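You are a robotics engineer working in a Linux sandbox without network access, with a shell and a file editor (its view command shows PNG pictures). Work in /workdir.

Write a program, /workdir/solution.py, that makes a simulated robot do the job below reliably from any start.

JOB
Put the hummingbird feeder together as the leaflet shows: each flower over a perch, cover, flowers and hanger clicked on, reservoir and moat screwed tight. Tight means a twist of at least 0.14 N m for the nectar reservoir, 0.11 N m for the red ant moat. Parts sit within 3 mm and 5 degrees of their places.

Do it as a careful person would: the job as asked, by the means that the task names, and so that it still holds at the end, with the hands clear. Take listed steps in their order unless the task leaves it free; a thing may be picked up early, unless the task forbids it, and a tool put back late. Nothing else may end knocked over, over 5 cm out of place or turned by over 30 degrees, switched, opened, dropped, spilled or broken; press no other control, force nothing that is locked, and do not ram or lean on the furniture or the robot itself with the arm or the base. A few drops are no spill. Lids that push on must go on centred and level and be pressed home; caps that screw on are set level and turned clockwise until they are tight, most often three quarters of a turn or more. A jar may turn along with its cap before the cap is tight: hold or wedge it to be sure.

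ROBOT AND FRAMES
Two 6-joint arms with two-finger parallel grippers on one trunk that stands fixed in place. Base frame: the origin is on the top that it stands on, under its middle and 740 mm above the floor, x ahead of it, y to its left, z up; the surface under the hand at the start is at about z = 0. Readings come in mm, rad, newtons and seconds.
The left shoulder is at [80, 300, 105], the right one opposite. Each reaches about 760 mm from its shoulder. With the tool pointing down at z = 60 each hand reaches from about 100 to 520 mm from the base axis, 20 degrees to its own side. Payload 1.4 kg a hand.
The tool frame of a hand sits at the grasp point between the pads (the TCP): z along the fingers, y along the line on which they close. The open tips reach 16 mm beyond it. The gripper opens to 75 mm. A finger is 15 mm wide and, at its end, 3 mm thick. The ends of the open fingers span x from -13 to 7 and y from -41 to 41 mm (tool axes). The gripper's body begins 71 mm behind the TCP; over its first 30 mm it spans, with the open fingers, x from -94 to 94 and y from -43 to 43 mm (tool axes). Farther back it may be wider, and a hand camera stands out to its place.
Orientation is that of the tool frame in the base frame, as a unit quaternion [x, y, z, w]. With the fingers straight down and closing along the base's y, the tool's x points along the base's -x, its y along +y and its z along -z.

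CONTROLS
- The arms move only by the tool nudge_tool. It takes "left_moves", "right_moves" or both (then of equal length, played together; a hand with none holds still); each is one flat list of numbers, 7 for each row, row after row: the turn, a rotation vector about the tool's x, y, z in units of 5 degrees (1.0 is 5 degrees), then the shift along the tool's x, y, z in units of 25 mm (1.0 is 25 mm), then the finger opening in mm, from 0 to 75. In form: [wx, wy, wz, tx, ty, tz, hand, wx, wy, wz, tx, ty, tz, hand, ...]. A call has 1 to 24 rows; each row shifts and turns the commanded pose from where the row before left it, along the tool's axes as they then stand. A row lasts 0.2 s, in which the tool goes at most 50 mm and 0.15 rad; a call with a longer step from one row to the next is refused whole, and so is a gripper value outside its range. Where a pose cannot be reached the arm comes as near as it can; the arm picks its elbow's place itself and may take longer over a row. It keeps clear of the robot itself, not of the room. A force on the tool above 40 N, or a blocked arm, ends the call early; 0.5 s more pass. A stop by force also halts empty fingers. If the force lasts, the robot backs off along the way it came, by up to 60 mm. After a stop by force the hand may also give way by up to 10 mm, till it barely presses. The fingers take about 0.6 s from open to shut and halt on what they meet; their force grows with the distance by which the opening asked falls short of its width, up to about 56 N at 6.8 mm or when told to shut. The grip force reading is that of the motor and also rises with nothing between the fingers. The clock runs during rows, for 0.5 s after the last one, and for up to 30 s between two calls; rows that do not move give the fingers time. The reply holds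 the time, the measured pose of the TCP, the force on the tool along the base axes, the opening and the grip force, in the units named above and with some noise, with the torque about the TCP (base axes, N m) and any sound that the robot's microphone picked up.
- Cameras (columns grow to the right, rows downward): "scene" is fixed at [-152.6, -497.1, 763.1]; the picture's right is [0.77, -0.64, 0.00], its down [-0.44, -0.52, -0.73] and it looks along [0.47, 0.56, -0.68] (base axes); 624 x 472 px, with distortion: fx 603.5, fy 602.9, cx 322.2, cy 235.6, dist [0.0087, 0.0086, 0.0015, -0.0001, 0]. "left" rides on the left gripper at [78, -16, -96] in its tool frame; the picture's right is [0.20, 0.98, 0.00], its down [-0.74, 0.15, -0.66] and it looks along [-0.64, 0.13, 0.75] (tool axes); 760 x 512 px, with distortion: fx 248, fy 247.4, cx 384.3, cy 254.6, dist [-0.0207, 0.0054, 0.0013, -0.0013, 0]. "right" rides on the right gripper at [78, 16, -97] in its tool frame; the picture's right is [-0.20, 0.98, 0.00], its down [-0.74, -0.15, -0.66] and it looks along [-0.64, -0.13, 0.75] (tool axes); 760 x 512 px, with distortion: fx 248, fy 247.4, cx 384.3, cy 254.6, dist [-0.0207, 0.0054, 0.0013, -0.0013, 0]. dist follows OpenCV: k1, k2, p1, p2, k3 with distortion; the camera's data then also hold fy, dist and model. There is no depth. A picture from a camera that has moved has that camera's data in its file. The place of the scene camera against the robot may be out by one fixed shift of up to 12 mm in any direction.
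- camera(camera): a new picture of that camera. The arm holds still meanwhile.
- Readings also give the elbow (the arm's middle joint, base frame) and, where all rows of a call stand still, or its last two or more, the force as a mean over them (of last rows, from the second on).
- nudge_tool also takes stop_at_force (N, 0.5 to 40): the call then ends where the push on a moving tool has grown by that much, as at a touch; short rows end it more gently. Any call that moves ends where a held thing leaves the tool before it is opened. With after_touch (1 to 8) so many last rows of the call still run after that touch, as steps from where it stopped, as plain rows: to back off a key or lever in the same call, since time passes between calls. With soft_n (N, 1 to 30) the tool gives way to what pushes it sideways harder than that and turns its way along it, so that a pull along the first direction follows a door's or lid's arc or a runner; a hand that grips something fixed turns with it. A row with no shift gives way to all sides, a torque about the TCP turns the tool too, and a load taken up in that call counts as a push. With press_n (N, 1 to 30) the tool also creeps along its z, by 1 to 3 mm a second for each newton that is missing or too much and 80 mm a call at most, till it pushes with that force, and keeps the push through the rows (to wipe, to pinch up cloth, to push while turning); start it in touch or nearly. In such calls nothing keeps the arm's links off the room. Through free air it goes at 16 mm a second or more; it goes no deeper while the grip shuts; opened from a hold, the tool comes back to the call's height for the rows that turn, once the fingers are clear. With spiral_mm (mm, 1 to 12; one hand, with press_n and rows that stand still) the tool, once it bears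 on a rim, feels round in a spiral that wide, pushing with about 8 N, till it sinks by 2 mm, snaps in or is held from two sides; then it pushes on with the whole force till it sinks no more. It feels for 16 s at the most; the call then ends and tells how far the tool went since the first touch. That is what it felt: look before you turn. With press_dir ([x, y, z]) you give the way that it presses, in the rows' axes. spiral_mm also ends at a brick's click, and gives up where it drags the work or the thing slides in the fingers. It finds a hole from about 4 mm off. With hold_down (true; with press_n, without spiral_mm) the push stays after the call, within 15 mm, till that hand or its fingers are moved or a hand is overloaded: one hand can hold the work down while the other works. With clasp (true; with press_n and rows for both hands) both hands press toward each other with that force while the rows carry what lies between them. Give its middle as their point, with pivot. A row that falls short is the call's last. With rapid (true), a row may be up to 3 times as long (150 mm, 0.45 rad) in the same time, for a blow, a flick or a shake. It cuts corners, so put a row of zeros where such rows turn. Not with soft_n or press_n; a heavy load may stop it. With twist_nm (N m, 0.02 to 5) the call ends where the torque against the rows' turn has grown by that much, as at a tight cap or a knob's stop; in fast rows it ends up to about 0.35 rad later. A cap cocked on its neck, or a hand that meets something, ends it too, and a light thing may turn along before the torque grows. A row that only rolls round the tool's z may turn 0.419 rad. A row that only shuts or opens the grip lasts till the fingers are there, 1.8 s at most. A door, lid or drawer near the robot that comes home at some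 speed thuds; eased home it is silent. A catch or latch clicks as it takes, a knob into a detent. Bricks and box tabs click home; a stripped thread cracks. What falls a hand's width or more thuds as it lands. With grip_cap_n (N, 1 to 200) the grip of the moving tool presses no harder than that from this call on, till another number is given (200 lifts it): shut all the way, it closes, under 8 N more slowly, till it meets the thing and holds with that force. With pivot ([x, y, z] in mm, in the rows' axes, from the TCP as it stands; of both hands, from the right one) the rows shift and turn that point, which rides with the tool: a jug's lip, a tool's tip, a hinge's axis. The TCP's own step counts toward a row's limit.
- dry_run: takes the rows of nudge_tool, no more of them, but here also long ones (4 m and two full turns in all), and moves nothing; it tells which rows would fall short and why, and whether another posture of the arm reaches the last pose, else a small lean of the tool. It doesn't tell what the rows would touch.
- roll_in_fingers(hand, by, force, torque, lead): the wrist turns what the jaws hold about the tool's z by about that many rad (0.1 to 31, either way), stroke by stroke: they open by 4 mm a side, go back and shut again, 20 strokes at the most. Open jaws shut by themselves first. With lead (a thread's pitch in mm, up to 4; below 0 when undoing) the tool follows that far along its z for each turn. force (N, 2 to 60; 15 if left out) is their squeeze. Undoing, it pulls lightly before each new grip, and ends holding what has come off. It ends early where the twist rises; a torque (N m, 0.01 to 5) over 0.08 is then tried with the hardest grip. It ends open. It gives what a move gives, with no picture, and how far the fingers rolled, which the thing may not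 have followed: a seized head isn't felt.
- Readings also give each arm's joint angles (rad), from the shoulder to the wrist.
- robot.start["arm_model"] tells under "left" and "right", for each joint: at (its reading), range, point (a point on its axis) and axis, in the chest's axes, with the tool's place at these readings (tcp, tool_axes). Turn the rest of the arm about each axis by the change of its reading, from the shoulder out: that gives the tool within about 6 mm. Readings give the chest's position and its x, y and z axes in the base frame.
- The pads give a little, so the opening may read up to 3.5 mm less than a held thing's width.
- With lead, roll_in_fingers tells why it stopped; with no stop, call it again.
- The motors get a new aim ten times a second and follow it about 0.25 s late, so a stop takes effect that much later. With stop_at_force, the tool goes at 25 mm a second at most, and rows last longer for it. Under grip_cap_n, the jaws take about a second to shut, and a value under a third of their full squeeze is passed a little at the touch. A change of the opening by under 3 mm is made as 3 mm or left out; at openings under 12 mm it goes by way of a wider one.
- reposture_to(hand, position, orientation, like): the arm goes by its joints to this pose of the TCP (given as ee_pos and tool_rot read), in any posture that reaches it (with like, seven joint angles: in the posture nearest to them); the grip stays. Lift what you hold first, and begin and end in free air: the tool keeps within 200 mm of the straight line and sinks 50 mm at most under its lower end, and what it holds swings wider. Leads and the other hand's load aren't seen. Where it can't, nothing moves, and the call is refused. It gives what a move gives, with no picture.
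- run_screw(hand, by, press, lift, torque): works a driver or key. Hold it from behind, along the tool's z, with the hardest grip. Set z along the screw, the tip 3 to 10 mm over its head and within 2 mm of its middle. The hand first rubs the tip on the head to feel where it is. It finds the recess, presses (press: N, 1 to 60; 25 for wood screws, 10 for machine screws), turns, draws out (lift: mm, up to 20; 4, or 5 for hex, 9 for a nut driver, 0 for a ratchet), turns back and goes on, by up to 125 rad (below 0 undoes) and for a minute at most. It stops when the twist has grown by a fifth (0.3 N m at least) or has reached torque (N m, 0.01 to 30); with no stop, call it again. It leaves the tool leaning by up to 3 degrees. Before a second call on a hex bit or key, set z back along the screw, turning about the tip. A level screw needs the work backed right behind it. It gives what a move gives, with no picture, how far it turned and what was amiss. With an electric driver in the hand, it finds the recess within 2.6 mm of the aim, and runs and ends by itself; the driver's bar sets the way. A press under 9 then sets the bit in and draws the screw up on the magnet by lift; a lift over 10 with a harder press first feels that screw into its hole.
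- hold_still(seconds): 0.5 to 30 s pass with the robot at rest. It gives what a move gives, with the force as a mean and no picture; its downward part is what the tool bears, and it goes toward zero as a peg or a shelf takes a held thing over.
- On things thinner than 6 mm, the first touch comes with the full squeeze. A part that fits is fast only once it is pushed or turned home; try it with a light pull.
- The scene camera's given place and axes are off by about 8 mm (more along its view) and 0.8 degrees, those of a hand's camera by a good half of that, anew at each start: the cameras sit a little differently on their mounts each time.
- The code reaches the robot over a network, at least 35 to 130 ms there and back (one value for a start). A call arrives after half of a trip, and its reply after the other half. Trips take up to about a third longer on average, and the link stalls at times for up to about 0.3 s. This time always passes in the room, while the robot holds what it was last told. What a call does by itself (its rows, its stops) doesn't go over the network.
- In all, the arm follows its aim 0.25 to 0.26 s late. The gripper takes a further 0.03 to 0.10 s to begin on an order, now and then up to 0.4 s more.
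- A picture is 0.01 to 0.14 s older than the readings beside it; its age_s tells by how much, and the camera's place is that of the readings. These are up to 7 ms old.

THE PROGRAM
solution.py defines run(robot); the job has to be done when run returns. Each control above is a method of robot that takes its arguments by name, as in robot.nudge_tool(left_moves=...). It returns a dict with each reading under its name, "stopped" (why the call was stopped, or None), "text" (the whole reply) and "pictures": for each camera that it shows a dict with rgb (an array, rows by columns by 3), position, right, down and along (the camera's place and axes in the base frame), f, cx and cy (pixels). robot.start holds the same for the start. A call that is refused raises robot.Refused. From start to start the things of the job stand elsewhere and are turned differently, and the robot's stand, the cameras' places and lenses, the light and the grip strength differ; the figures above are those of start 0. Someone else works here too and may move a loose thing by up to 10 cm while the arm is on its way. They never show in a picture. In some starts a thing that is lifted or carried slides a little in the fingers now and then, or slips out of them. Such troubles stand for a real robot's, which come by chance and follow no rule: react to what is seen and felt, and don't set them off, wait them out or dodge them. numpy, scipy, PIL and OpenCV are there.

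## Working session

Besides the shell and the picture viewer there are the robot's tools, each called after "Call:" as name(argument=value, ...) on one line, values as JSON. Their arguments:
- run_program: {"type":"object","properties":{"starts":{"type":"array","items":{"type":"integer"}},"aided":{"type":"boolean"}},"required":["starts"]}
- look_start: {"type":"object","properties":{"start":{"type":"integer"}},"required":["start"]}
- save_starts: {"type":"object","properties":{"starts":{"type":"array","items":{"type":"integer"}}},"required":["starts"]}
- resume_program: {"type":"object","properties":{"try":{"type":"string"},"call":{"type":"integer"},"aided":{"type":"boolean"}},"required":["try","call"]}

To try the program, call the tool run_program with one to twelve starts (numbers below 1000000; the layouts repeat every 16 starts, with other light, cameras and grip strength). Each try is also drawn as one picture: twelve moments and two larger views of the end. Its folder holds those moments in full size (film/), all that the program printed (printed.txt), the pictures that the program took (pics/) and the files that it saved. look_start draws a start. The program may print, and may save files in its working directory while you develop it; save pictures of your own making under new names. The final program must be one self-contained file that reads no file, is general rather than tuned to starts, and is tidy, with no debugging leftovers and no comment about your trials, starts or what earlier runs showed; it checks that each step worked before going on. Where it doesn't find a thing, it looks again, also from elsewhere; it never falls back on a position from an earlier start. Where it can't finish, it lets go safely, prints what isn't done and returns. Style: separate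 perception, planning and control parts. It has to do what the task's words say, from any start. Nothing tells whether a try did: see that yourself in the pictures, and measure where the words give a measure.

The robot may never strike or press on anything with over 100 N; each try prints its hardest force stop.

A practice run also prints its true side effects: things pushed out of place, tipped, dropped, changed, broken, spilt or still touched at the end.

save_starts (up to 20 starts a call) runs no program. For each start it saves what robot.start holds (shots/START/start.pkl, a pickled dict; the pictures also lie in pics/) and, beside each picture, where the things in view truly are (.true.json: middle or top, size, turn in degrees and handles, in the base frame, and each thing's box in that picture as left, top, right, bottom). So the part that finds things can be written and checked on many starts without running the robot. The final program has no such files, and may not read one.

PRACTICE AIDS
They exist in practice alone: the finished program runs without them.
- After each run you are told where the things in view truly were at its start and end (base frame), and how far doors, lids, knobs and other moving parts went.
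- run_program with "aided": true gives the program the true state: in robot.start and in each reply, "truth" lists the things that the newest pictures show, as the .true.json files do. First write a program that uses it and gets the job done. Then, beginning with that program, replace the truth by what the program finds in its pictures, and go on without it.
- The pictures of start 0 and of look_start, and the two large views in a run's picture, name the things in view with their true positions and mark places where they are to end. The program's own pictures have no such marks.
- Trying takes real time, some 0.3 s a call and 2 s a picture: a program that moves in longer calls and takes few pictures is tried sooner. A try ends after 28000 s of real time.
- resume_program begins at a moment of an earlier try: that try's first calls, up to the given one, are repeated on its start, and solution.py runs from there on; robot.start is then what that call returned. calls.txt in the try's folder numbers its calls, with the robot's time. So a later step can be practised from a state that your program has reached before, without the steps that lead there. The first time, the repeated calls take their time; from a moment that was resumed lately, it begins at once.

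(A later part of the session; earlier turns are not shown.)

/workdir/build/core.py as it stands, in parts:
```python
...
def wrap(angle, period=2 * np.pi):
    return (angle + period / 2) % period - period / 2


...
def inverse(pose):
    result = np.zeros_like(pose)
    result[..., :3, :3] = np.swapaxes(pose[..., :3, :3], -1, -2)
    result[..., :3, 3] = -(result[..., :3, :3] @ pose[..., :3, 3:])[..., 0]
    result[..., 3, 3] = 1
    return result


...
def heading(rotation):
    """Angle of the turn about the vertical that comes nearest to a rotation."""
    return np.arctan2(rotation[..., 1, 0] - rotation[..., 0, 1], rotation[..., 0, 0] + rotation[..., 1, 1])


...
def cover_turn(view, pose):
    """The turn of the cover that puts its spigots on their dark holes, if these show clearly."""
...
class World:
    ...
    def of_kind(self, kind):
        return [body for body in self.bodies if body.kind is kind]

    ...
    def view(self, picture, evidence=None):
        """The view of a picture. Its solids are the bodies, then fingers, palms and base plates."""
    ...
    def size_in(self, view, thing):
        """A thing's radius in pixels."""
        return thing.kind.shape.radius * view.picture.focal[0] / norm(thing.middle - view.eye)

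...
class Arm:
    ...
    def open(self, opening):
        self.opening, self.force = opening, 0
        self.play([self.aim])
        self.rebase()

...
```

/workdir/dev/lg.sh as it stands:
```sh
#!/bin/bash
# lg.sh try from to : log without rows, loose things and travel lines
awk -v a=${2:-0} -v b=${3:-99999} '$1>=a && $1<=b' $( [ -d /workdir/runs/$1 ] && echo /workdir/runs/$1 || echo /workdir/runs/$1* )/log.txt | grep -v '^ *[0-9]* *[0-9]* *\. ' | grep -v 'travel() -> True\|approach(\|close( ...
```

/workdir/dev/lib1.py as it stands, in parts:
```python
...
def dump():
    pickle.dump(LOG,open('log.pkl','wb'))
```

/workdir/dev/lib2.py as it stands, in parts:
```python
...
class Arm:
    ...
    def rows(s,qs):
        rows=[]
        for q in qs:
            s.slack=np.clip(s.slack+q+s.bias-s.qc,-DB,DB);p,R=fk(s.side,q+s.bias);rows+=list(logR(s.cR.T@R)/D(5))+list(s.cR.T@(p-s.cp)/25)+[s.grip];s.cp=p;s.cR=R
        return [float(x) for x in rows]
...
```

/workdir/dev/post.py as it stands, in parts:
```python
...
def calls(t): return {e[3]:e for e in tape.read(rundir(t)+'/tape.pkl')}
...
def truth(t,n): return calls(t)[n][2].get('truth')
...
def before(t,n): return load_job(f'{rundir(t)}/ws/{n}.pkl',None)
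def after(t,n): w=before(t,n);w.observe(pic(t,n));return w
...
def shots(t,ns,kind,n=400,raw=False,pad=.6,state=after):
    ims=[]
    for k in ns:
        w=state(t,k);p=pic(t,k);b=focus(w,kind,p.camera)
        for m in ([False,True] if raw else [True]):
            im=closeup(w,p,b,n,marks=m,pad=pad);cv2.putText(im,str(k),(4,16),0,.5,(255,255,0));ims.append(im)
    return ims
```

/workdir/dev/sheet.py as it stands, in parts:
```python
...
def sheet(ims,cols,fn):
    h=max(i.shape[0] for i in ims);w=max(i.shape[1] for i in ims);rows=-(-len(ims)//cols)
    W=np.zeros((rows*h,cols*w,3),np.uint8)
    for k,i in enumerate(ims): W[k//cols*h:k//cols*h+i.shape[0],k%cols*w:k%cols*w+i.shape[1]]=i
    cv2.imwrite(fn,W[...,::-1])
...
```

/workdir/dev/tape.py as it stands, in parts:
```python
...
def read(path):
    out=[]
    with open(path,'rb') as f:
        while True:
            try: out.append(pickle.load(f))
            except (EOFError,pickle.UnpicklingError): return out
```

Call:
run_program(starts=[32,33,35,38,40,41,43,44,45,47], aided=true)

```text
start 32: the program ran to its end; ended at 1422 s after 707 calls; force stops 0; side effects: none; picture: runs/054_start32/film.png
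truly, at the start (base frame, mm): feeder basin middle [250.0, 21.0, 13.0], turned -64.0 degrees; white baffle ring middle [422.0, 457.0, 9.0], turned -120.0 degrees; green perch middle [169.0, 316.0, 10.0], turned 160.0 degrees; green perch middle [328.0, 389.0, 10.0], turned 97.0 degrees; green perch middle [349.0, -336.0, 10.0], turned 141.0 degrees; green perch middle [431.0, 35.0, 10.0], turned -166.0 degrees; feeder cover middle [364.0, 266.0, 15.0], turned -87.0 degrees; yellow flower port middle [219.0, 187.0, 11.0], turned -86.0 degrees; yellow flower port middle [419.0, 105.0, 11.0], turned -137.0 degrees; yellow flower port middle [360.0, -244.0, 11.0], turned -26.0 degrees; nectar reservoir middle [155.0, -69.0, 29.0], turned -58.0 degrees; red ant moat middle [445.0, -286.0, 20.0], turned -120.0 degrees; hanger middle [447.0, -42.0, 8.0], turned 2.0 degrees; drying block middle [410.0, -150.0, 13.0], turned -90.0 degrees; leaflet middle [614.0, 20.0, 133.0], turned -90.0 degrees
truly, at the end (base frame, mm): feeder basin middle [254.0, 13.0, 13.0], turned -170.0 degrees; white baffle ring middle [254.0, 13.0, 13.0], turned -78.0 degrees; green perch middle [309.0, 94.0, 14.0], turned 55.0 degrees; green perch middle [335.0, -42.0, 14.0], turned -35.0 degrees; green perch middle [174.0, 68.0, 14.0], turned 145.0 degrees; green perch middle [199.0, -67.0, 14.0], turned -125.0 degrees; feeder cover middle [254.0, 13.0, 34.0], turned 101.0 degrees; yellow flower port middle [295.0, -15.0, 41.0], turned -135.0 degrees; yellow flower port middle [282.0, 53.0, 41.0], turned -115.0 degrees; yellow flower port middle [226.0, -27.0, 41.0], turned 179.0 degrees; yellow flower port middle [214.0, 41.0, 41.0], turned -89.0 degrees; nectar reservoir middle [254.0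, 13.0, 107.0], turned -115.0 degrees; red ant moat middle [254.0, 13.0, 189.0], turned -65.0 degrees; hanger middle [254.0, 13.0, 229.0], turned -155.0 degrees; drying block middle [410.0, -150.0, 13.0], turned -90.0 degrees
[96] the cover lies otherwise than was thought. [705] The feeder is put together. 
calls 707 pics 141 clock 1422 real 1222 cpu 138

start 33: the program ran to its end; ended at 1508 s after 711 calls; force stops 0; side effects: none; picture: runs/054_start33/film.png
truly, at the start (base frame, mm): feeder basin middle [371.0, 39.0, 13.0], turned 85.0 degrees; white baffle ring middle [202.0, 350.0, 9.0], turned 52.0 degrees; green perch middle [262.0, 474.0, 10.0], turned 130.0 degrees; green perch middle [197.0, 209.0, 10.0], turned -141.0 degrees; green perch middle [293.0, -110.0, 10.0], turned 149.0 degrees; feeder cover middle [357.0, 274.0, 15.0], turned 6.0 degrees; yellow flower port middle [423.0, 160.0, 11.0], turned -155.0 degrees; yellow flower port middle [115.0, -177.0, 11.0], turned 41.0 degrees; yellow flower port middle [471.0, -306.0, 11.0], turned 128.0 degrees; yellow flower port middle [231.0, 132.0, 11.0], turned 110.0 degrees; nectar reservoir middle [402.0, -343.0, 28.0], turned -103.0 degrees; red ant moat middle [481.0, -220.0, 20.0], turned -100.0 degrees; hanger middle [483.0, 250.0, 8.0], turned -97.0 degrees; drying block middle [460.0, -100.0, 13.0], turned -90.0 degrees; leaflet middle [664.0, 70.0, 133.0], turned -90.0 degrees
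truly, at the end (base frame, mm): feeder basin middle [307.0, 51.0, 13.0], turned 157.0 degrees; green perch middle [397.0, 88.0, 14.0], turned 22.0 degrees; green perch middle [270.0, 141.0, 14.0], turned 112.0 degrees; green perch middle [344.0, -40.0, 14.0], turned -68.0 degrees; green perch middle [216.0, 14.0, 14.0], turned -158.0 degrees; feeder cover middle [307.0, 51.0, 34.0], turned -113.0 degrees; yellow flower port middle [352.0, 69.0, 41.0], turned -14.0 degrees; yellow flower port middle [261.0, 33.0, 41.0], turned -165.0 degrees; yellow flower port middle [325.0, 5.0, 41.0], turned 23.0 degrees; yellow flower port middle [289.0, 96.0, 41.0], turned -140.0 degrees; nectar reservoir middle [307.0, 51.0, 107.0], turned 117.0 degrees; red ant moat middle [307.0, 51.0, 189.0], turned -91.0 degrees; hanger middle [307.0, 51.0, 229.0], turned 103.0 degrees; drying block middle [460.0, -100.0, 13.0], turned -90.0 degrees
[49] the baffle lies otherwise than was thought. [86] the right arm fell short. [708] The feeder is put together. 
calls 711 pics 141 clock 1508 real 1280 cpu 139

start 35: the program ran to its end; ended at 1382 s after 682 calls; force stops 0; side effects: none; picture: runs/054_start35/film.png
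truly, at the start (base frame, mm): feeder basin middle [263.0, -73.0, 13.0], turned 61.0 degrees; white baffle ring middle [501.0, -208.0, 9.0], turned 172.0 degrees; green perch middle [224.0, 364.0, 10.0], turned 14.0 degrees; green perch middle [179.0, 188.0, 10.0], turned 50.0 degrees; green perch middle [401.0, -391.0, 10.0], turned 128.0 degrees; green perch middle [309.0, -529.0, 10.0], turned 42.0 degrees; feeder cover middle [407.0, 154.0, 15.0], turned 107.0 degrees; yellow flower port middle [255.0, -304.0, 11.0], turned 51.0 degrees; yellow flower port middle [177.0, -404.0, 11.0], turned 18.0 degrees; yellow flower port middle [314.0, -251.0, 11.0], turned 108.0 degrees; yellow flower port middle [481.0, -19.0, 11.0], turned -14.0 degrees; nectar reservoir middle [489.0, -365.0, 29.0], turned 84.0 degrees; red ant moat middle [623.0, -413.0, 20.0], turned 161.0 degrees; hanger middle [460.0, -89.0, 8.0], turned 117.0 degrees; drying block middle [460.0, -300.0, 13.0], turned -90.0 degrees; leaflet middle [664.0, -130.0, 133.0], turned -90.0 degrees
truly, at the end (base frame, mm): feeder basin middle [248.0, 4.0, 13.0], turned -20.0 degrees; green perch middle [291.0, -84.0, 14.0], turned -65.0 degrees; green perch middle [337.0, 46.0, 14.0], turned 25.0 degrees; green perch middle [160.0, -38.0, 14.0], turned -155.0 degrees; feeder cover middle [248.0, 4.0, 34.0], turned -20.0 degrees; yellow flower port middle [204.0, -17.0, 41.0], turned 107.0 degrees; yellow flower port middle [269.0, -40.0, 41.0], turned -141.0 degrees; nectar reservoir middle [248.0, 4.0, 107.0], turned 1.0 degrees; red ant moat middle [248.0, 4.0, 189.0], turned -176.0 degrees; hanger middle [248.0, 4.0, 229.0], turned 86.0 degrees; drying block middle [460.0, -300.0, 13.0], turned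 -90.0 degrees; leaflet middle [664.0, -130.0, 133.0], turned -90.0 degrees
[73] the cover didn't show plainly. [681] The feeder is put together. 
calls 682 pics 136 clock 1382 real 1186 cpu 136

start 38: the program ran to its end; ended at 1583 s after 733 calls; force stops 0; side effects: none; picture: runs/054_start38/film.png
truly, at the start (base frame, mm): feeder basin middle [350.0, -30.0, 13.0], turned -90.0 degrees; white baffle ring middle [174.0, 327.0, 9.0], turned -5.0 degrees; green perch middle [324.0, 451.0, 10.0], turned -96.0 degrees; green perch middle [545.0, 325.0, 10.0], turned -169.0 degrees; green perch middle [565.0, -212.0, 10.0], turned -178.0 degrees; green perch middle [283.0, -320.0, 10.0], turned 60.0 degrees; feeder cover middle [425.0, 208.0, 15.0], turned -88.0 degrees; yellow flower port middle [169.0, -71.0, 11.0], turned -65.0 degrees; yellow flower port middle [238.0, -224.0, 11.0], turned 162.0 degrees; yellow flower port middle [249.0, 130.0, 11.0], turned 70.0 degrees; nectar reservoir middle [596.0, -333.0, 29.0], turned -177.0 degrees; red ant moat middle [686.0, -269.0, 20.0], turned 22.0 degrees; hanger middle [334.0, 98.0, 8.0], turned 89.0 degrees; drying block middle [460.0, -200.0, 13.0], turned -90.0 degrees; leaflet middle [660.0, 49.0, 133.0], turned -88.0 degrees
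truly, at the end (base frame, mm): feeder basin middle [291.0, -18.0, 13.0], turned 158.0 degrees; green perch middle [253.0, 73.0, 14.0], turned 113.0 degrees; green perch middle [329.0, -108.0, 14.0], turned -67.0 degrees; green perch middle [381.0, 20.0, 14.0], turned 23.0 degrees; green perch middle [201.0, -55.0, 14.0], turned -157.0 degrees; feeder cover middle [291.0, -18.0, 34.0], turned 158.0 degrees; yellow flower port middle [246.0, -36.0, 41.0], turned 71.0 degrees; yellow flower port middle [272.0, 28.0, 41.0], turned 1.0 degrees; yellow flower port middle [336.0, 1.0, 42.0], turned -147.0 degrees; yellow flower port middle [310.0, -63.0, 41.0], turned -86.0 degrees; nectar reservoir middle [291.0, -18.0, 107.0], turned 46.0 degrees; red ant moat middle [291.0, -18.0, 189.0], turned 48.0 degrees; hanger middle [291.0, -18.0, 229.0], turned -26.0 degrees; drying block middle [460.0, -200.0, 13.0], turned -90.0 degrees
[403] the reservoir didn't show plainly. [731] The feeder is put together. 
calls 733 pics 144 clock 1583 real 1323 cpu 154

start 40: the program ran to its end; ended at 1460 s after 710 calls; force stops 0; side effects: none; picture: runs/054_start40/film.png
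truly, at the start (base frame, mm): feeder basin middle [261.0, 261.0, 13.0], turned -114.0 degrees; white baffle ring middle [382.0, 425.0, 9.0], turned 151.0 degrees; green perch middle [536.0, 602.0, 10.0], turned 76.0 degrees; green perch middle [422.0, 607.0, 10.0], turned 164.0 degrees; green perch middle [273.0, -1.0, 10.0], turned -37.0 degrees; green perch middle [403.0, 291.0, 10.0], turned 40.0 degrees; feeder cover middle [124.0, 636.0, 15.0], turned 14.0 degrees; yellow flower port middle [375.0, -170.0, 11.0], turned 170.0 degrees; yellow flower port middle [236.0, 130.0, 11.0], turned -98.0 degrees; yellow flower port middle [183.0, -93.0, 11.0], turned -161.0 degrees; yellow flower port middle [529.0, 4.0, 11.0], turned 170.0 degrees; nectar reservoir middle [389.0, 70.0, 29.0], turned 168.0 degrees; red ant moat middle [608.0, 7.0, 20.0], turned -57.0 degrees; hanger middle [486.0, 296.0, 8.0], turned 125.0 degrees; drying block middle [478.0, 126.0, 13.0], turned -80.0 degrees; leaflet middle [664.0, 270.0, 133.0], turned -90.0 degrees
truly, at the end (base frame, mm): feeder basin middle [280.0, -8.0, 13.0], turned -83.0 degrees; green perch middle [220.0, -86.0, 14.0], turned -128.0 degrees; green perch middle [340.0, 69.0, 14.0], turned 52.0 degrees; green perch middle [357.0, -68.0, 14.0], turned -38.0 degrees; green perch middle [203.0, 51.0, 14.0], turned 142.0 degrees; feeder cover middle [280.0, -8.0, 34.0], turned -173.0 degrees; yellow flower port middle [250.0, -47.0, 42.0], turned 74.0 degrees; yellow flower port middle [319.0, -38.0, 41.0], turned 126.0 degrees; yellow flower port middle [310.0, 30.0, 41.0], turned -101.0 degrees; yellow flower port middle [241.0, 22.0, 41.0], turned 2.0 degrees; nectar reservoir middle [280.0, -8.0, 107.0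], turned -2.0 degrees; red ant moat middle [280.0, -8.0, 189.0], turned -38.0 degrees; hanger middle [280.0, -8.0, 229.0], turned -25.0 degrees; drying block middle [478.0, 126.0, 13.0], turned -80.0 degrees; leaflet middle [664.0, 270.0, 133.0], turned -90.0 degrees
[37] the perch slipped out of the fingers. [104] the cover lies otherwise than was thought. [393] the reservoir slipped out of the fingers. [708] The feeder is put together. 
calls 710 pics 149 clock 1460 real 1300 cpu 135

start 41: the program ran to its end; ended at 1572 s after 664 calls; force stops 0; side effects: none; picture: runs/054_start41/film.png
truly, at the start (base frame, mm): feeder basin middle [350.0, 70.0, 13.0], turned -90.0 degrees; white baffle ring middle [348.0, 521.0, 9.0], turned 178.0 degrees; green perch middle [177.0, 113.0, 10.0], turned -166.0 degrees; green perch middle [496.0, 301.0, 10.0], turned -30.0 degrees; green perch middle [107.0, -53.0, 10.0], turned 43.0 degrees; green perch middle [379.0, -227.0, 10.0], turned -69.0 degrees; feeder cover middle [236.0, 318.0, 15.0], turned 58.0 degrees; yellow flower port middle [453.0, 176.0, 11.0], turned 81.0 degrees; yellow flower port middle [514.0, 107.0, 11.0], turned -37.0 degrees; yellow flower port middle [203.0, -1.0, 11.0], turned -108.0 degrees; nectar reservoir middle [321.0, -82.0, 29.0], turned 82.0 degrees; red ant moat middle [541.0, -280.0, 20.0], turned 37.0 degrees; hanger middle [620.0, 431.0, 8.0], turned 54.0 degrees; drying block middle [439.0, -98.0, 13.0], turned -87.0 degrees; leaflet middle [664.0, 70.0, 133.0], turned -90.0 degrees
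truly, at the end (base frame, mm): feeder basin middle [231.0, 14.0, 13.0], turned -19.0 degrees; white baffle ring middle [231.0, 14.0, 13.0], turned 174.0 degrees; green perch middle [318.0, 57.0, 14.0], turned 26.0 degrees; green perch middle [187.0, 101.0, 14.0], turned 116.0 degrees; green perch middle [274.0, -74.0, 14.0], turned -64.0 degrees; feeder cover middle [231.0, 14.0, 34.0], turned 161.0 degrees; yellow flower port middle [187.0, -8.0, 41.0], turned -3.0 degrees; yellow flower port middle [275.0, 35.0, 41.0], turned -22.0 degrees; yellow flower port middle [252.0, -30.0, 41.0], turned 115.0 degrees; yellow flower port middle [209.0, 58.0, 42.0], turned -122.0 degrees; nectar reservoir middle [231.0, 14.0, 107.0], turned 80.0 degrees; red ant moat middle [231.0, 14.0, 189.0], turned 57.0 degrees; hanger middle [620.0, 431.0, 8.0], turned 54.0 degrees; leaflet middle [664.0, 70.0, 133.0], turned -90.0 degrees; drying block middle [439.0, -98.0, 13.0], turned -87.0 degrees
[664] no hanger in sight. 
  File "/workdir/build/core.py", line 2137, in press_costs
    return np.min([costs.min((-2, -1)) for _, costs in top_grasp_costs(world, kind, poses).values()], 0)
                                                       ~~~~~~~~~~~~~~~^^^^^^^^^^^^^^^^^^^^
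  File "/workdir/build/core.py", line 2129, in top_grasp_costs
    bench = Bench(world, side, body or world.of_kind(kind)[0], fixed=world.bodies)
                                       ~~~~~~~~~~~~~~~~~~~^^^
IndexError: list index out of range

calls 664 pics 138 clock 1572 real 1496 cpu 293

start 43: the program ran to its end; ended at 1522 s after 714 calls; force stops 0; side effects: none; picture: runs/054_start43/film.png
truly, at the start (base frame, mm): feeder basin middle [369.0, 10.0, 13.0], turned -28.0 degrees; white baffle ring middle [136.0, -48.0, 9.0], turned -1.0 degrees; green perch middle [292.0, -274.0, 10.0], turned -11.0 degrees; green perch middle [195.0, 101.0, 10.0], turned 140.0 degrees; green perch middle [397.0, -372.0, 10.0], turned -35.0 degrees; feeder cover middle [310.0, 235.0, 15.0], turned -127.0 degrees; yellow flower port middle [238.0, -95.0, 11.0], turned 41.0 degrees; yellow flower port middle [400.0, -250.0, 11.0], turned -39.0 degrees; yellow flower port middle [760.0, -203.0, 11.0], turned -137.0 degrees; yellow flower port middle [558.0, -518.0, 11.0], turned -69.0 degrees; nectar reservoir middle [541.0, -329.0, 29.0], turned -169.0 degrees; red ant moat middle [731.0, -283.0, 20.0], turned 36.0 degrees; hanger middle [416.0, -154.0, 8.0], turned -40.0 degrees; drying block middle [608.0, -170.0, 13.0], turned -45.0 degrees; leaflet middle [631.0, 87.0, 133.0], turned -46.0 degrees
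truly, at the end (base frame, mm): feeder basin middle [324.0, 37.0, 13.0], turned -25.0 degrees; green perch middle [232.0, 3.0, 14.0], turned -160.0 degrees; green perch middle [416.0, 70.0, 14.0], turned 20.0 degrees; green perch middle [357.0, -55.0, 14.0], turned -70.0 degrees; green perch middle [291.0, 128.0, 14.0], turned 110.0 degrees; feeder cover middle [324.0, 37.0, 34.0], turned -26.0 degrees; yellow flower port middle [308.0, 83.0, 41.0], turned -19.0 degrees; yellow flower port middle [278.0, 20.0, 41.0], turned 27.0 degrees; yellow flower port middle [340.0, -10.0, 41.0], turned 94.0 degrees; yellow flower port middle [370.0, 53.0, 41.0], turned 37.0 degrees; nectar reservoir middle [324.0, 37.0, 107.0], turned 162.0 degrees; red ant moat middle [324.0, 37.0, 189.0], turned -17.0 degrees; hanger middle [324.0, 37.0, 229.0], turned -152.0 degrees; drying block middle [608.0, -170.0, 13.0], turned -45.0 degrees; leaflet middle [631.0, 87.0, 133.0], turned -46.0 degrees
[36] the basin didn't show plainly. [688] the right arm has no clear path. [712] The feeder is put together. 
calls 714 pics 141 clock 1522 real 1355 cpu 146

start 44: the program ran to its end; ended at 1463 s after 698 calls; force stops 0; side effects: none; picture: runs/054_start44/film.png
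truly, at the start (base frame, mm): feeder basin middle [425.0, -122.0, 13.0], turned -86.0 degrees; white baffle ring middle [173.0, 80.0, 9.0], turned -18.0 degrees; green perch middle [182.0, -45.0, 10.0], turned 74.0 degrees; green perch middle [225.0, 292.0, 10.0], turned -60.0 degrees; green perch middle [142.0, -346.0, 10.0], turned -75.0 degrees; green perch middle [342.0, -545.0, 10.0], turned 38.0 degrees; feeder cover middle [403.0, 150.0, 15.0], turned -58.0 degrees; yellow flower port middle [299.0, -223.0, 11.0], turned -8.0 degrees; yellow flower port middle [272.0, -332.0, 11.0], turned -93.0 degrees; yellow flower port middle [241.0, -255.0, 11.0], turned -164.0 degrees; yellow flower port middle [208.0, -360.0, 11.0], turned -136.0 degrees; nectar reservoir middle [415.0, -357.0, 29.0], turned -115.0 degrees; red ant moat middle [601.0, -412.0, 20.0], turned 47.0 degrees; hanger middle [244.0, -150.0, 8.0], turned 7.0 degrees; drying block middle [394.0, -274.0, 13.0], turned -116.0 degrees; leaflet middle [664.0, -130.0, 133.0], turned -90.0 degrees
truly, at the end (base frame, mm): feeder basin middle [300.0, -1.0, 13.0], turned 168.0 degrees; white baffle ring middle [301.0, -1.0, 13.0], turned 40.0 degrees; green perch middle [354.0, -83.0, 14.0], turned -57.0 degrees; green perch middle [247.0, 81.0, 14.0], turned 123.0 degrees; green perch middle [382.0, 52.0, 14.0], turned 33.0 degrees; feeder cover middle [300.0, -1.0, 34.0], turned 168.0 degrees; yellow flower port middle [259.0, -27.0, 41.0], turned -118.0 degrees; yellow flower port middle [342.0, 26.0, 41.0], turned 161.0 degrees; yellow flower port middle [274.0, 41.0, 41.0], turned -82.0 degrees; yellow flower port middle [327.0, -42.0, 42.0], turned 94.0 degrees; nectar reservoir middle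 [300.0, -1.0, 107.0], turned -166.0 degrees; red ant moat middle [300.0, -1.0, 189.0], turned 27.0 degrees; hanger middle [300.0, -1.0, 229.0], turned 83.0 degrees; drying block middle [394.0, -274.0, 13.0], turned -116.0 degrees; leaflet middle [664.0, -130.0, 133.0], turned -90.0 degrees
[696] The feeder is put together. 
calls 698 pics 131 clock 1463 real 1275 cpu 150

start 45: the program ran to its end; ended at 1441 s after 708 calls; force stops 0; side effects: none; picture: runs/054_start45/film.png
truly, at the start (base frame, mm): feeder basin middle [351.0, 46.0, 13.0], turned -96.0 degrees; white baffle ring middle [187.0, 245.0, 9.0], turned 24.0 degrees; green perch middle [476.0, 120.0, 10.0], turned -170.0 degrees; green perch middle [220.0, 429.0, 10.0], turned 88.0 degrees; green perch middle [508.0, -215.0, 10.0], turned -65.0 degrees; green perch middle [405.0, -208.0, 10.0], turned 65.0 degrees; feeder cover middle [440.0, 310.0, 15.0], turned -70.0 degrees; yellow flower port middle [342.0, -85.0, 11.0], turned 112.0 degrees; yellow flower port middle [316.0, -289.0, 11.0], turned 104.0 degrees; yellow flower port middle [147.0, 34.0, 11.0], turned -170.0 degrees; yellow flower port middle [449.0, -324.0, 11.0], turned 2.0 degrees; nectar reservoir middle [192.0, -160.0, 29.0], turned -46.0 degrees; red ant moat middle [649.0, -223.0, 20.0], turned 108.0 degrees; hanger middle [284.0, 181.0, 8.0], turned -145.0 degrees; drying block middle [460.0, -100.0, 13.0], turned -90.0 degrees; leaflet middle [646.0, 58.0, 133.0], turned -91.0 degrees
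truly, at the end (base frame, mm): feeder basin middle [305.0, 44.0, 13.0], turned -172.0 degrees; green perch middle [383.0, -14.0, 14.0], turned -37.0 degrees; green perch middle [363.0, 122.0, 14.0], turned 53.0 degrees; feeder cover middle [305.0, 44.0, 34.0], turned -171.0 degrees; yellow flower port middle [334.0, 83.0, 41.0], turned -153.0 degrees; yellow flower port middle [344.0, 15.0, 41.0], turned -115.0 degrees; nectar reservoir middle [305.0, 44.0, 107.0], turned 123.0 degrees; red ant moat middle [305.0, 44.0, 189.0], turned 109.0 degrees; hanger middle [305.0, 44.0, 229.0], turned -173.0 degrees; drying block middle [460.0, -100.0, 13.0], turned -90.0 degrees
[420] the left arm has no clear path. [706] The feeder is put together. 
calls 708 pics 142 clock 1441 real 1309 cpu 168

start 47: the program ran to its end; ended at 1493 s after 713 calls; force stops 0; side effects: none; picture: runs/054_start47/film.png
truly, at the start (base frame, mm): feeder basin middle [267.0, 96.0, 13.0], turned -41.0 degrees; white baffle ring middle [407.0, 454.0, 9.0], turned 14.0 degrees; green perch middle [142.0, 341.0, 10.0], turned -167.0 degrees; green perch middle [212.0, 365.0, 10.0], turned -64.0 degrees; green perch middle [209.0, -238.0, 10.0], turned 158.0 degrees; green perch middle [476.0, -274.0, 10.0], turned -180.0 degrees; feeder cover middle [455.0, 310.0, 15.0], turned -96.0 degrees; yellow flower port middle [471.0, -192.0, 11.0], turned -86.0 degrees; yellow flower port middle [448.0, 193.0, 11.0], turned -119.0 degrees; yellow flower port middle [203.0, -53.0, 11.0], turned -64.0 degrees; nectar reservoir middle [259.0, -147.0, 29.0], turned 78.0 degrees; red ant moat middle [345.0, -352.0, 20.0], turned 105.0 degrees; hanger middle [238.0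, 256.0, 8.0], turned -84.0 degrees; drying block middle [460.0, -100.0, 13.0], turned -90.0 degrees; leaflet middle [668.0, 62.0, 133.0], turned -90.0 degrees
truly, at the end (base frame, mm): feeder basin middle [293.0, 64.0, 13.0], turned -92.0 degrees; green perch middle [364.0, 131.0, 14.0], turned 43.0 degrees; green perch middle [226.0, 136.0, 14.0], turned 133.0 degrees; green perch middle [359.0, -7.0, 14.0], turned -47.0 degrees; feeder cover middle [293.0, 64.0, 34.0], turned 83.0 degrees; yellow flower port middle [254.0, 34.0, 41.0], turned -70.0 degrees; yellow flower port middle [262.0, 103.0, 41.0], turned 145.0 degrees; yellow flower port middle [331.0, 95.0, 41.0], turned 154.0 degrees; yellow flower port middle [323.0, 26.0, 42.0], turned 40.0 degrees; nectar reservoir middle [293.0, 64.0, 107.0], turned -13.0 degrees; red ant moat middle [293.0, 64.0, 189.0], turned 168.0 degrees; hanger middle [293.0, 64.0, 229.0], turned 93.0 degrees; drying block middle [460.0, -100.0, 13.0], turned -90.0 degrees
[34] the basin lies otherwise than was thought. [710] The feeder is put together. 
calls 713 pics 137 clock 1493 real 1247 cpu 158
```

```bash
cd /workdir; bash dev/lg.sh 054_start47 70 135; cat > dev/yaw.py <<'E'
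def cover_yaws(t,a,b):
    for n in sorted(calls(t)):
        if a<=n<=b and calls(t)[n][0]=='camera':
            w0=before(t,n);w=after(t,n);T={x['name']:x for x in truth(t,n)}
            def rel(w):
                c=w.of_kind(COVER);return wrap(heading(inverse(w.feeder.world)@c[0].world),QUARTER)/DEG if c and w.feeder else np.nan
            tc,tb=T.get('feeder cover',{}),T.get('feeder basin',{})
            c=w.of_kind(COVER)[0];ct=cover_turn(w.view(pic(t,n)),c.world)
            print(n,calls(t)[n][1]['camera'],f'est {rel(w0):.1f}->{rel(w):.1f}','cov',round(heading(c.world)/DEG%90,1),'bas',round(heading(w.feeder.world)/DEG%90,1),'true cov',tc.get('turn_deg',tc.get('turn')),'bas',tb.get('turn_deg',tb.get('turn')),'seen',c.seen,'index',None if ct is None else round(ct/DEG))
E
dev/pp <<'E'
exec(open('/workdir/dev/yaw.py').read())
t='054_start47';print([x for x in truth(t,[n for n in calls(t) if calls(t)[n][0]=='camera'][20]) if x['name']=='feeder basin'])
cover_yaws(t,70,135)
E
```

```text
70 insert(15.50) -> -0.97 
70 press(baffle baffle@[285 66 12])
75 LOOK left bafF~[-0.5 -0.9 0.3]
75 == CK a baffle
75 examine(baffle baffle@[284 66 13]) -> True 
75 == CK a baffle
75 == CK a cover
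75 pick() -> [left tilt0 at[451 312 31] c0.0 b[] gNone] 
80 LOOK left 
86 LOOK left covH[-0.3 -0.6 -0.5] 
86 put_on(cover cover@[453 313 48] [left tilt1 at[284 66 50] c0.0 b[] g0])
88 LOOK left covH[-0.5 -0.6 -0.5] 
91 LOOK right covH[0.1 -1.1 -1.1] 
93 LOOK left covH[-0.2 -1.2 -0.3] 
94 LOOK right covH[-0.1 -1.2 -0.3] 
100 insert(5.50) -> -0.59 
100 press(cover cover@[284 67 34])
111 LOOK left covF~[-0 -0.1 -0.5] 
111 == CK a cover
111 examine(cover cover@[284 66 33]) -> True 
111 == CK a cover
111 == CK a perch
111 pick() -> [left tilt20 at[205 378 21] c2.2 b[] gNone] 
111 pick() -> [right tilt10 at[221 -241 21] c2.1 b[] gNone] 
111 pick() -> [left tilt30 at[155 349 20] c5.1 b[] gNone] 
111 pick() -> [right tilt36 at[483 -272 19] c1.4 b[] gNone] 
111 pick() -> [right tilt36 at[483 -272 19] c1.4 b[] gNone] 
114 LOOK right 
121 LOOK right perH[1 0.7 0.4] 
121 put_on(perch perch@[478 -272 45] [right tilt35 at[345 1 22] c1.2 b[] g3])
124 LOOK right perH[0.9 0.3 -0.2] 
126 LOOK right perH[0.2 0.1 0.1] 
134 insert(16.50) -> 0.01 
134 press(perch perch@[352 -1 14])
[{'name': 'feeder basin', 'centre': [287.0, 64.0, 13.0], 'size': [144.0, 144.0, 26.0], 'yaw': 1.0, 'tilt': 0, 'foot_top_z': [0.0, 26.0]}]
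75 left est -6.0->-6.0 cov 39.7 bas 45.7 true cov None bas None seen False index None
80 left est -6.0->-6.1 cov 39.6 bas 45.7 true cov None bas None seen True index 0
86 left est -6.1->-6.2 cov 39.5 bas 45.7 true cov None bas None seen True index None
88 left est -0.1->0.1 cov 45.8 bas 45.7 true cov None bas None seen True index None
91 right est 0.1->-0.0 cov 45.7 bas 45.7 true cov None bas None seen True index None
93 left est -0.5->-0.5 cov 45.2 bas 45.7 true cov None bas None seen True index None
94 right est -0.5->-0.5 cov 45.2 bas 45.7 true cov None bas None seen True index None
111 left est 0.0->-1.7 cov 41.7 bas 43.4 true cov None bas None seen True index -1
114 right est -1.7->-1.7 cov 41.6 bas 43.3 true cov None bas None seen False index None
121 right est -1.7->-1.7 cov 41.6 bas 43.3 true cov None bas None seen False index None
124 right est -1.7->-2.6 cov 42.4 bas 45.0 true cov None bas None seen True index None
126 right est -2.6->-2.9 cov 42.5 bas 45.4 true cov None bas None seen True index None
```

```bash
cd /workdir; sed -i "s/tc.get('turn_deg',tc.get('turn'))/tc.get('yaw',np.nan)%90/; s/tb.get('turn_deg',tb.get('turn'))/(tb.get('yaw',np.nan)+45)%90/" dev/yaw.py; awk '$1>=93 && $1<=111' runs/054_start47/log.txt | cut -c1-120;  dev/pp <<'E'
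exec(open('/workdir/dev/yaw.py').read())
t='054_start47'
cover_yaws(t,75,125)
for n in range(94,111):
    e=calls(t)[n]
    if e[0]!='camera':
        T={x['name']:x for x in e[2].get('truth') or []};q=e[2]['left_tool_rot'];R=Rotation.from_quat(q).as_matrix()
        print(n,round(np.arctan2(R[1,1],R[0,1])/DEG,2),T.get('feeder cover',{}).get('yaw'),T.get('feeder basin',{}).get('yaw'))
ims=shots(t,[88,91,93,111],COVER,500,pad=.75)
sheet(ims,2,'/tmp/a.png')
E
```

```text
  93    209  LOOK left 0.5s lea per4 han3 covH[-0.2 -1.2 -0.3] dry3 flo3 flo3
  94    209  LOOK right 0.7s lea covH[-0.1 -1.2 -0.3] per4 basF[-2.4 2.8 -0.2] bafF flo4
  95    212     . l 3r F[-0.2 -0.7 -1. ] Tz0.02 w37.0 z62.7
  96    213     . l 3r F[-1.5  1.7 -2.1] Tz0.02 w37.0 z59.6
  97    214     . l 3r F[-0.2 -0.1  0.3] Tz-0.01 w37.0 z57.7
  98    215     . l 4r F[-0.7  0.7 -1.1] Tz0.05 w37.0 z55.2
  99    217     . l 4r F[ 1.1 -1.  -0.9] Tz0.03 w37.0 z52.4
 100    218     . l 4r F[ 3.8 -1.7  8.6] Tz-0.04 w37.0 z50.6
 100    218  insert(5.50) -> -0.59 0.0s
 100    218  press(cover cover@[284.  67.  34.])
 101    220     . l 7r F[-1.1  0.6  5. ] Tz-0.02 w37.0 z50.4
 102    222     . l 7r F[ 0.9 -2.3  8.2] Tz-0.01 w37.0 z50.2
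 103    224     . l 7r F[ 2.9 -1.7 11.3] Tz0.01 w37.0 z49.9
 104    226     . l 7r F[ 0.9 -1.4 15.6] Tz0.00 w37.0 z49.4
 105    228     . l 7r F[-0.6 -1.1 15.7] Tz-0.03 w37.0 z49.0
 106    230     . l 7r F[-0.2  0.7 18.2] Tz-0.02 w37.0 z48.6
 107    232     . l 7r F[-1.7  2.7 21.3] Tz0.07 w37.0 z47.2 HEARD snap
 108    233    . l 4r F[ 1.7 -0.4 -0.1] Tz-0.03 w37.0 z49.9
 108    233  let_go(58)
 109    234     . l 3r F[ 1.4 -0.8  0.3] Tz-0.03 w58.0 z50.0
 110    237     . l 8r F[ 0.5  0.9 -1.2] Tz-0.03 w58.0 z95.7
 111    237   LOOK left 0.4s lea per4 han3 covF~[-0. -0.1 -0.5] per4 dry3 flo3 flo3 res4 flo3
 111    237 == CK a cover
 111    237 examine(cover cover@[284.  66.  33.]) -> True 0.0s
 111    237 == CK a cover
 111    237 == CK a perch
 111    237 pick() -> [left tilt20 at[205. 378.  21.] c2.2 b[] gNone] 0.5s
 111    237 pick() -> [right tilt10 at[ 221. -241.   21.] c2.1 b[] gNone] 0.7s
 111    237 pick() -> [left tilt30 at[155. 349.  20.] c5.1 b[] gNone] 0.4s
 111    237 pick() -> [right tilt36 at[ 483. -272.   19.] c1.4 b[] gNone] 0.2s
 111    237 pick() -> [right tilt36 at[ 483. -272.   19.] c1.4 b[] gNone] 0.2s
 111    237 take(perch@[ 474. -272.    9.] [right tilt36 at[ 483. -272.   19.] c1.4 b[] gNone])
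 111    237  approach(perch@[ 474. -272.    9.] [right tilt36 at[ 483. -272.   19.] c1.4 b[] gNone])
75 left est -6.0->-6.0 cov 39.7 bas 45.7 true cov 84.0 bas 46.0 seen False index None
80 left est -6.0->-6.1 cov 39.6 bas 45.7 true cov 84.0 bas 46.0 seen True index 0
86 left est -6.1->-6.2 cov 39.5 bas 45.7 true cov 84.0 bas 46.0 seen True index None
88 left est -0.1->0.1 cov 45.8 bas 45.7 true cov 1.0 bas 46.0 seen True index None
91 right est 0.1->-0.0 cov 45.7 bas 45.7 true cov 1.0 bas 46.0 seen True index None
93 left est -0.5->-0.5 cov 45.2 bas 45.7 true cov 0.0 bas 46.0 seen True index None
94 right est -0.5->-0.5 cov 45.2 bas 45.7 true cov 0.0 bas 46.0 seen True index None
111 left est 0.0->-1.7 cov 41.7 bas 43.4 true cov 86.0 bas 46.0 seen True index -1
114 right est -1.7->-1.7 cov 41.6 bas 43.3 true cov 86.0 bas 46.0 seen False index None
121 right est -1.7->-1.7 cov 41.6 bas 43.3 true cov 86.0 bas 46.0 seen False index None
124 right est -1.7->-2.6 cov 42.4 bas 45.0 true cov 86.0 bas 46.0 seen True index None
95 106.95 176.0 1.0
96 106.61 176.0 1.0
97 106.83 176.0 1.0
98 106.71 176.0 1.0
99 106.94 176.0 1.0
100 107.06 176.0 1.0
101 107.3 176.0 1.0
102 107.3 176.0 1.0
103 107.3 176.0 1.0
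104 107.29 176.0 1.0
105 107.16 176.0 1.0
106 107.05 176.0 1.0
107 107.04 176.0 1.0
108 107.3 176.0 1.0
109 107.3 176.0 1.0
110 107.3 176.0 1.0
```

View /tmp/a.png

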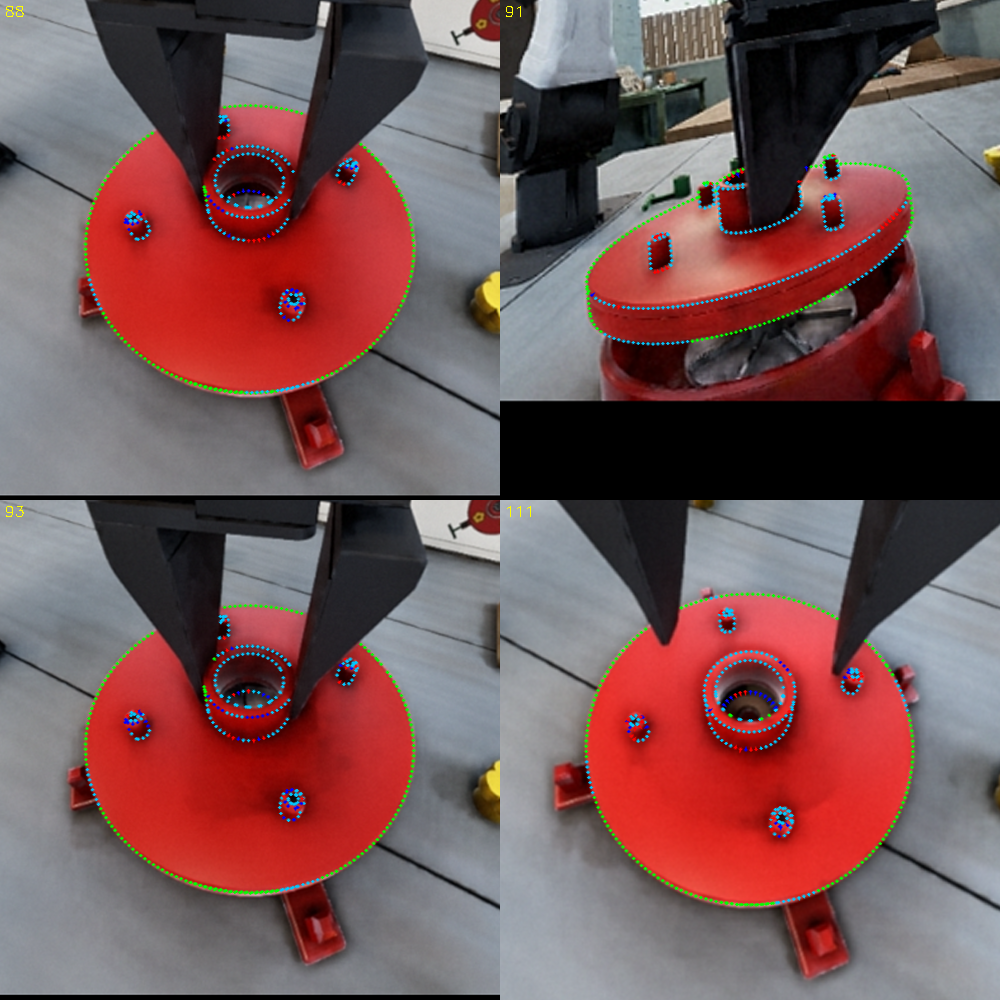

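```bash
cd /workdir; dev/pp <<'E'
t='054_start47'
for n in range(81,99):
    e=calls(t)[n]
    T={x['name']:x for x in e[2].get('truth') or []}
    if e[0]!='camera':
        q=e[2]['left_tool_rot'];R=Rotation.from_quat(q).as_matrix();side='left' if 'left_moves' in e[1] else 'right';rows=np.reshape(e[1][side+'_moves'],(-1,7))
        print(n,side,round(np.arctan2(R[1,1],R[0,1])/DEG,2),T.get('feeder cover',{}).get('yaw'),T.get('feeder cover',{}).get('centre'),T.get('feeder basin',{}).get('yaw'),(rows[:,:6].sum(0)*ROW_UNITS/([DEG]*3+[1]*3)).round(1),e[2]['left_joint angles'])
    else: print(n,'cam',T.get('feeder cover',{}).get('yaw'),T.get('feeder cover',{}).get('centre'))
E
```

```text
81 left -168.87 -96.0 [455.0, 310.0, 15.0] 1.0 [-0.1  0.4 -0.2 -0.5  2.3 32.7] [-0.155, 0.496, 0.0, 1.59, 1.054, 1.532, 1.607]
82 left -168.79 -96.0 [455.0, 310.0, 15.0] 1.0 [ 0.6  0.  -0.  -0.  -3.8 -2.3] [-0.159, 0.504, 0.0, 1.571, 1.054, 1.529, 1.607]
83 left -168.8 -96.0 [455.0, 310.0, 15.0] 1.0 [-0.3 -0.   0.1  0.9  4.4 -0.1] [-0.157, 0.496, 0.0, 1.593, 1.051, 1.527, 1.607]
84 left -168.71 -96.0 [452.0, 310.0, 15.0] 1.0 [ 0.  0.  0. -0.  0.  0.] [-0.155, 0.492, 0.0, 1.595, 1.047, 1.529, 1.611]
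85 left -168.8 -96.0 [455.0, 311.0, 49.0] 1.0 [ -0.1  -0.8   0.9  -1.5  -1.  -35. ] [-0.157, 0.48, 0.0, 1.477, 1.183, 1.532, 1.609]
86 cam -96.0 [455.0, 311.0, 49.0]
87 left 107.3 -179.0 [286.0, 66.0, 56.0] 1.0 [ -2.1   1.9  83.9 301.4  65.1   9.2] [0.675, 0.297, 0.0, 1.703, 1.134, 1.52, 0.977]
88 cam -179.0 [286.0, 66.0, 56.0]
89 right 107.3 -179.0 [286.0, 66.0, 57.0] 1.0 [-26.8  -3.5 -32.8 -98.3  98.9  81.4] [0.675, 0.298, 0.0, 1.702, 1.134, 1.52, 0.977]
90 right 107.3 -179.0 [286.0, 66.0, 57.0] 1.0 [-29.2 -25.4 -48.  -79.6  82.8  92.7] [0.677, 0.298, 0.0, 1.702, 1.134, 1.52, 0.977]
91 cam -179.0 [286.0, 66.0, 57.0]
92 left 106.72 -180.0 [285.0, 65.0, 48.0] 1.0 [ 1.  -0.7  0.3  0.5 -0.7  6.7] [0.682, 0.295, 0.0, 1.738, 1.091, 1.52, 0.974]
93 cam -180.0 [285.0, 65.0, 48.0]
94 cam -180.0 [285.0, 65.0, 48.0]
95 left 106.95 176.0 [285.0, 64.0, 47.0] 1.0 [-0.2  0.2 -0.3 -2.5 -0.6  2.2] [0.677, 0.3, 0.0, 1.735, 1.089, 1.52, 0.972]
96 left 106.61 176.0 [286.0, 63.0, 43.0] 1.0 [-0.5  0.3  0.3  1.5 -0.4  3.1] [0.684, 0.314, 0.0, 1.731, 1.087, 1.52, 0.974]
97 left 106.83 176.0 [285.0, 64.0, 42.0] 1.0 [-0.5  0.3 -0.4 -0.4  3.3  2.3] [0.679, 0.314, 0.0, 1.737, 1.087, 1.52, 0.972]
98 left 106.71 176.0 [285.0, 64.0, 39.0] 1.0 [-0.3  0.2  0.2 -0.6 -2.8  2.9] [0.682, 0.323, 0.0, 1.737, 1.084, 1.52, 0.974]
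```

```bash
cd /workdir; sed -n 1,110p src/45_search.py
```

```text
# ======================================================================================
# Perception: finding things by colour and silhouette
# ======================================================================================

ROBOT = -2
# The leaflet's red drawings: place across and up its face, and half their width and height.
DRAWINGS = np.array([(152, 220, 32, 24), (50, 208, 33, 18), (-51, 230, 28, 24), (-152, 216, 26, 16),
                     (152, 120, 28, 16), (50, 121, 20, 12), (-50, 138, 12, 11), (102, 37, 22, 14), (-102, 48, 25, 25)])


def ramp(values, low, high):
    return np.clip((values - low) / (high - low), 0, 1)


def within_reach(points, reach=800):
    bases = np.array([nominal_base(side)[:2, 3] for side in SIDES])
    return (norm(points[..., None, :2] - bases).min(-1) < reach) & (points[..., X] > -200)


def colour_evidence(picture, camera):
    """For each colour, how much each pixel looks like it, judged against the table's grey."""
    logs = np.log(cv2.GaussianBlur(picture.rgb, (0, 0), 0.6).clip(0) + 10)
    tints = np.dstack([logs[..., 0] - logs[..., 1], logs[..., 2] - logs[..., 1], logs.max(2)])
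    coarse = tints[4::8, 4::8]
    rays = picture.rays(lattice(*map(np.arange, coarse.shape[:2]))[:, ::-1] * 8 + 4) @ camera[:3, :3].T
    on_table = within_reach(camera[:3, 3] + rays * (camera[Z, 3] / np.maximum(-rays[:, Z:], 1e-3)), 520)
    grey = (norm(coarse[..., :2]) < 0.3) & (on_table.reshape(coarse.shape[:2]) | (on_table.sum() < 100))
    grey &= coarse[..., 2] > np.percentile(coarse[grey, 2], 70) - 0.7
    typical = np.median(coarse[grey], axis=0)
    weights = (grey * np.exp(-((coarse - typical) ** 2 @ [50, 50, 6]))).astype(np.float32)
    blur = (0, 0), picture.focal[0] ** -1 * 2500
    local = (cv2.GaussianBlur((coarse - typical) * weights[..., None], *blur)
             / (cv2.GaussianBlur(weights, *blur)[..., None] + 0.02))
    red, blue, light = np.moveaxis(tints - typical - cv2.resize(local, tuple(picture.size)), 2, 0)
    magenta = red + blue
    evidence = {RED: ramp(red, 0.45, 0.85) * ramp(blue + 0.5 * red, 0, 0.15),
                YELLOW: ramp(-blue - 2 * red, 0.1, 0.35) * ramp(red, -0.2, -0.05) * ramp(-blue, 0.25, 0.5),
                GREEN: ramp(-magenta, 0.25, 0.55) * ramp(-red, 0.15, 0.3),
                WHITE: ramp(light, 0.08, 0.26) * ramp(-abs(magenta), -0.14, -0.07) * ramp(-abs(blue), -0.35, -0.2),
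                BLACK: ramp(-light, 0.5, 1.0) * ramp(-abs(magenta), -0.45, -0.25) * ramp(-red, -0.45, -0.25),
                CREAM: ramp(light, -0.7, -0.2) * ramp(-abs(magenta), -0.2, -0.1)}
    evidence[PINK] = ramp(magenta, 0.06, 0.14) * ramp(light, -1.1, -0.7) * (1 - evidence[RED])
    evidence[TAN] = ramp(red - blue, 0.25, 0.45) * ramp(-blue - 0.6 * red, 0, 0.1) * ramp(red, 0.05, 0.12) \
        * (1 - evidence[YELLOW])
    return {colour: values.astype(np.float32) for colour, values in evidence.items()}


class View:
    """A picture, the place of its camera, and what is known to stand in front of it."""
    STEP = 3

    def __init__(self, picture, camera, solids, spheres, evidence=None):
        self.picture, self.camera, self.from_world = picture, camera, inverse(camera)
        self.eye = camera[:3, 3]
        self.solids = [(shape, self.from_world @ pose) for shape, pose in solids]
        self.spheres = apply(self.from_world, spheres[:, :3]), spheres[:, 3]
        self.evidence = evidence or colour_evidence(picture, camera)

    def pixels(self, points):
        return self.picture.pixels(apply(self.from_world, points))

    def on_plane(self, pixels, height):
        rays = self.picture.rays(pixels) @ self.camera[:3, :3].T
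        return self.eye + rays * ((self.eye[Z] - height) / np.maximum(-rays[..., Z:], 1e-3))

    @cached_property
    def layers(self):
        """Coarse pictures of the depth and the index of the solid that shows in each pixel."""
        valid = self.picture.valid[::self.STEP, ::self.STEP]
        slopes = self.picture.rays(lattice(*map(np.arange, valid.shape))[:, ::-1] * self.STEP)[:, :2]
        depths, owners = first_hits(slopes, self.solids)
        covered = (sphere_depths(slopes, *self.spheres) < depths) | ~valid.ravel()
        return np.where(covered, 0, depths).reshape(valid.shape), np.where(covered, ROBOT, owners).reshape(valid.shape)

    def presence(self, index, kind):
        """Pixels in which the solid should show, and the share of them that has its colours."""
        shown = self.layers[1] == index
        matching = sum(self.evidence[colour][::self.STEP, ::self.STEP][shown] for colour in set(kind.colours))
        return shown.sum() * self.STEP ** 2, matching.sum() / max(shown.sum(), 1)

    def free_depths(self, ignored):
        """How far the camera sees in each pixel, if the ignored solids are not there."""
        depths = np.where(np.isin(self.layers[1], ignored), FAR, self.layers[0]).astype(np.float32)
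        depths = cv2.erode(depths, np.ones((3, 3)))
        return np.repeat(np.repeat(depths, self.STEP, 0), self.STEP, 1)[:self.picture.size[1], :self.picture.size[0]]

    def unhidden(self, points, free_depths):
        local = apply(self.from_world, points)
        limits = cv2.remap(free_depths, self.picture.pixels(local).astype(np.float32), None, cv2.INTER_NEAREST)
        return ((local[..., Z] > 10) & (local[..., Z] < limits)).astype(np.float32)


@dataclass
class Sighting:
    kind: Kind
    pose: np.ndarray
    score: float
    fit: object = None

    @property
    def middle(self):
        return apply(self.pose, self.kind.shape.middle)


def silhouettes(kind, pose, eye, height, cell):
    """A template for each colour: the thing as seen from the eye, cast onto a level plane."""
    samples = kind.shape.samples(round(kind.shape.radius / 24, 1))
    points, middle = apply(pose, samples), apply(pose, kind.shape.middle)
    order = np.argsort(-norm(points - eye))
    cast = eye + (points - eye) * ((eye[Z] - height) / (eye[Z] - points[:, Z:]).clip(20))
```

```bash
cd /workdir; dev/pp <<'E'
import pickle
# collect all pictures in which the cover is seen before flowers go on
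data=[]
for t in sorted(glob.glob('/workdir/runs/05[24]_*')):
    t=os.path.basename(t);C=calls(t)
    for n in sorted(C):
        if C[n][0]=='camera' and C[n][1]['camera']!='scene' and n<200:
            w=before(t,n)
            if any(isinstance(b.parent,Body) for b in w.of_kind(PERCH)): break
            c=w.of_kind(COVER)
            if c and not (c[0].parent or w.size_in(w.view(pic(t,n)),c[0])>45): continue
            w=after(t,n);c=[b for b in w.of_kind(COVER) if b.seen]
            T={x['name']:x for x in truth(t,n)}
            if c and 'feeder cover' in T:
                with open(f'/tmp/cov_{len(data)}.pkl','wb') as f: P(f).dump((w,C[n][1]['camera'],C[n][2]['pictures'][C[n][1]['camera']],T['feeder cover']['yaw'],t,n))
                data.append(1)
print(len(data))
E
```

```text
339
```

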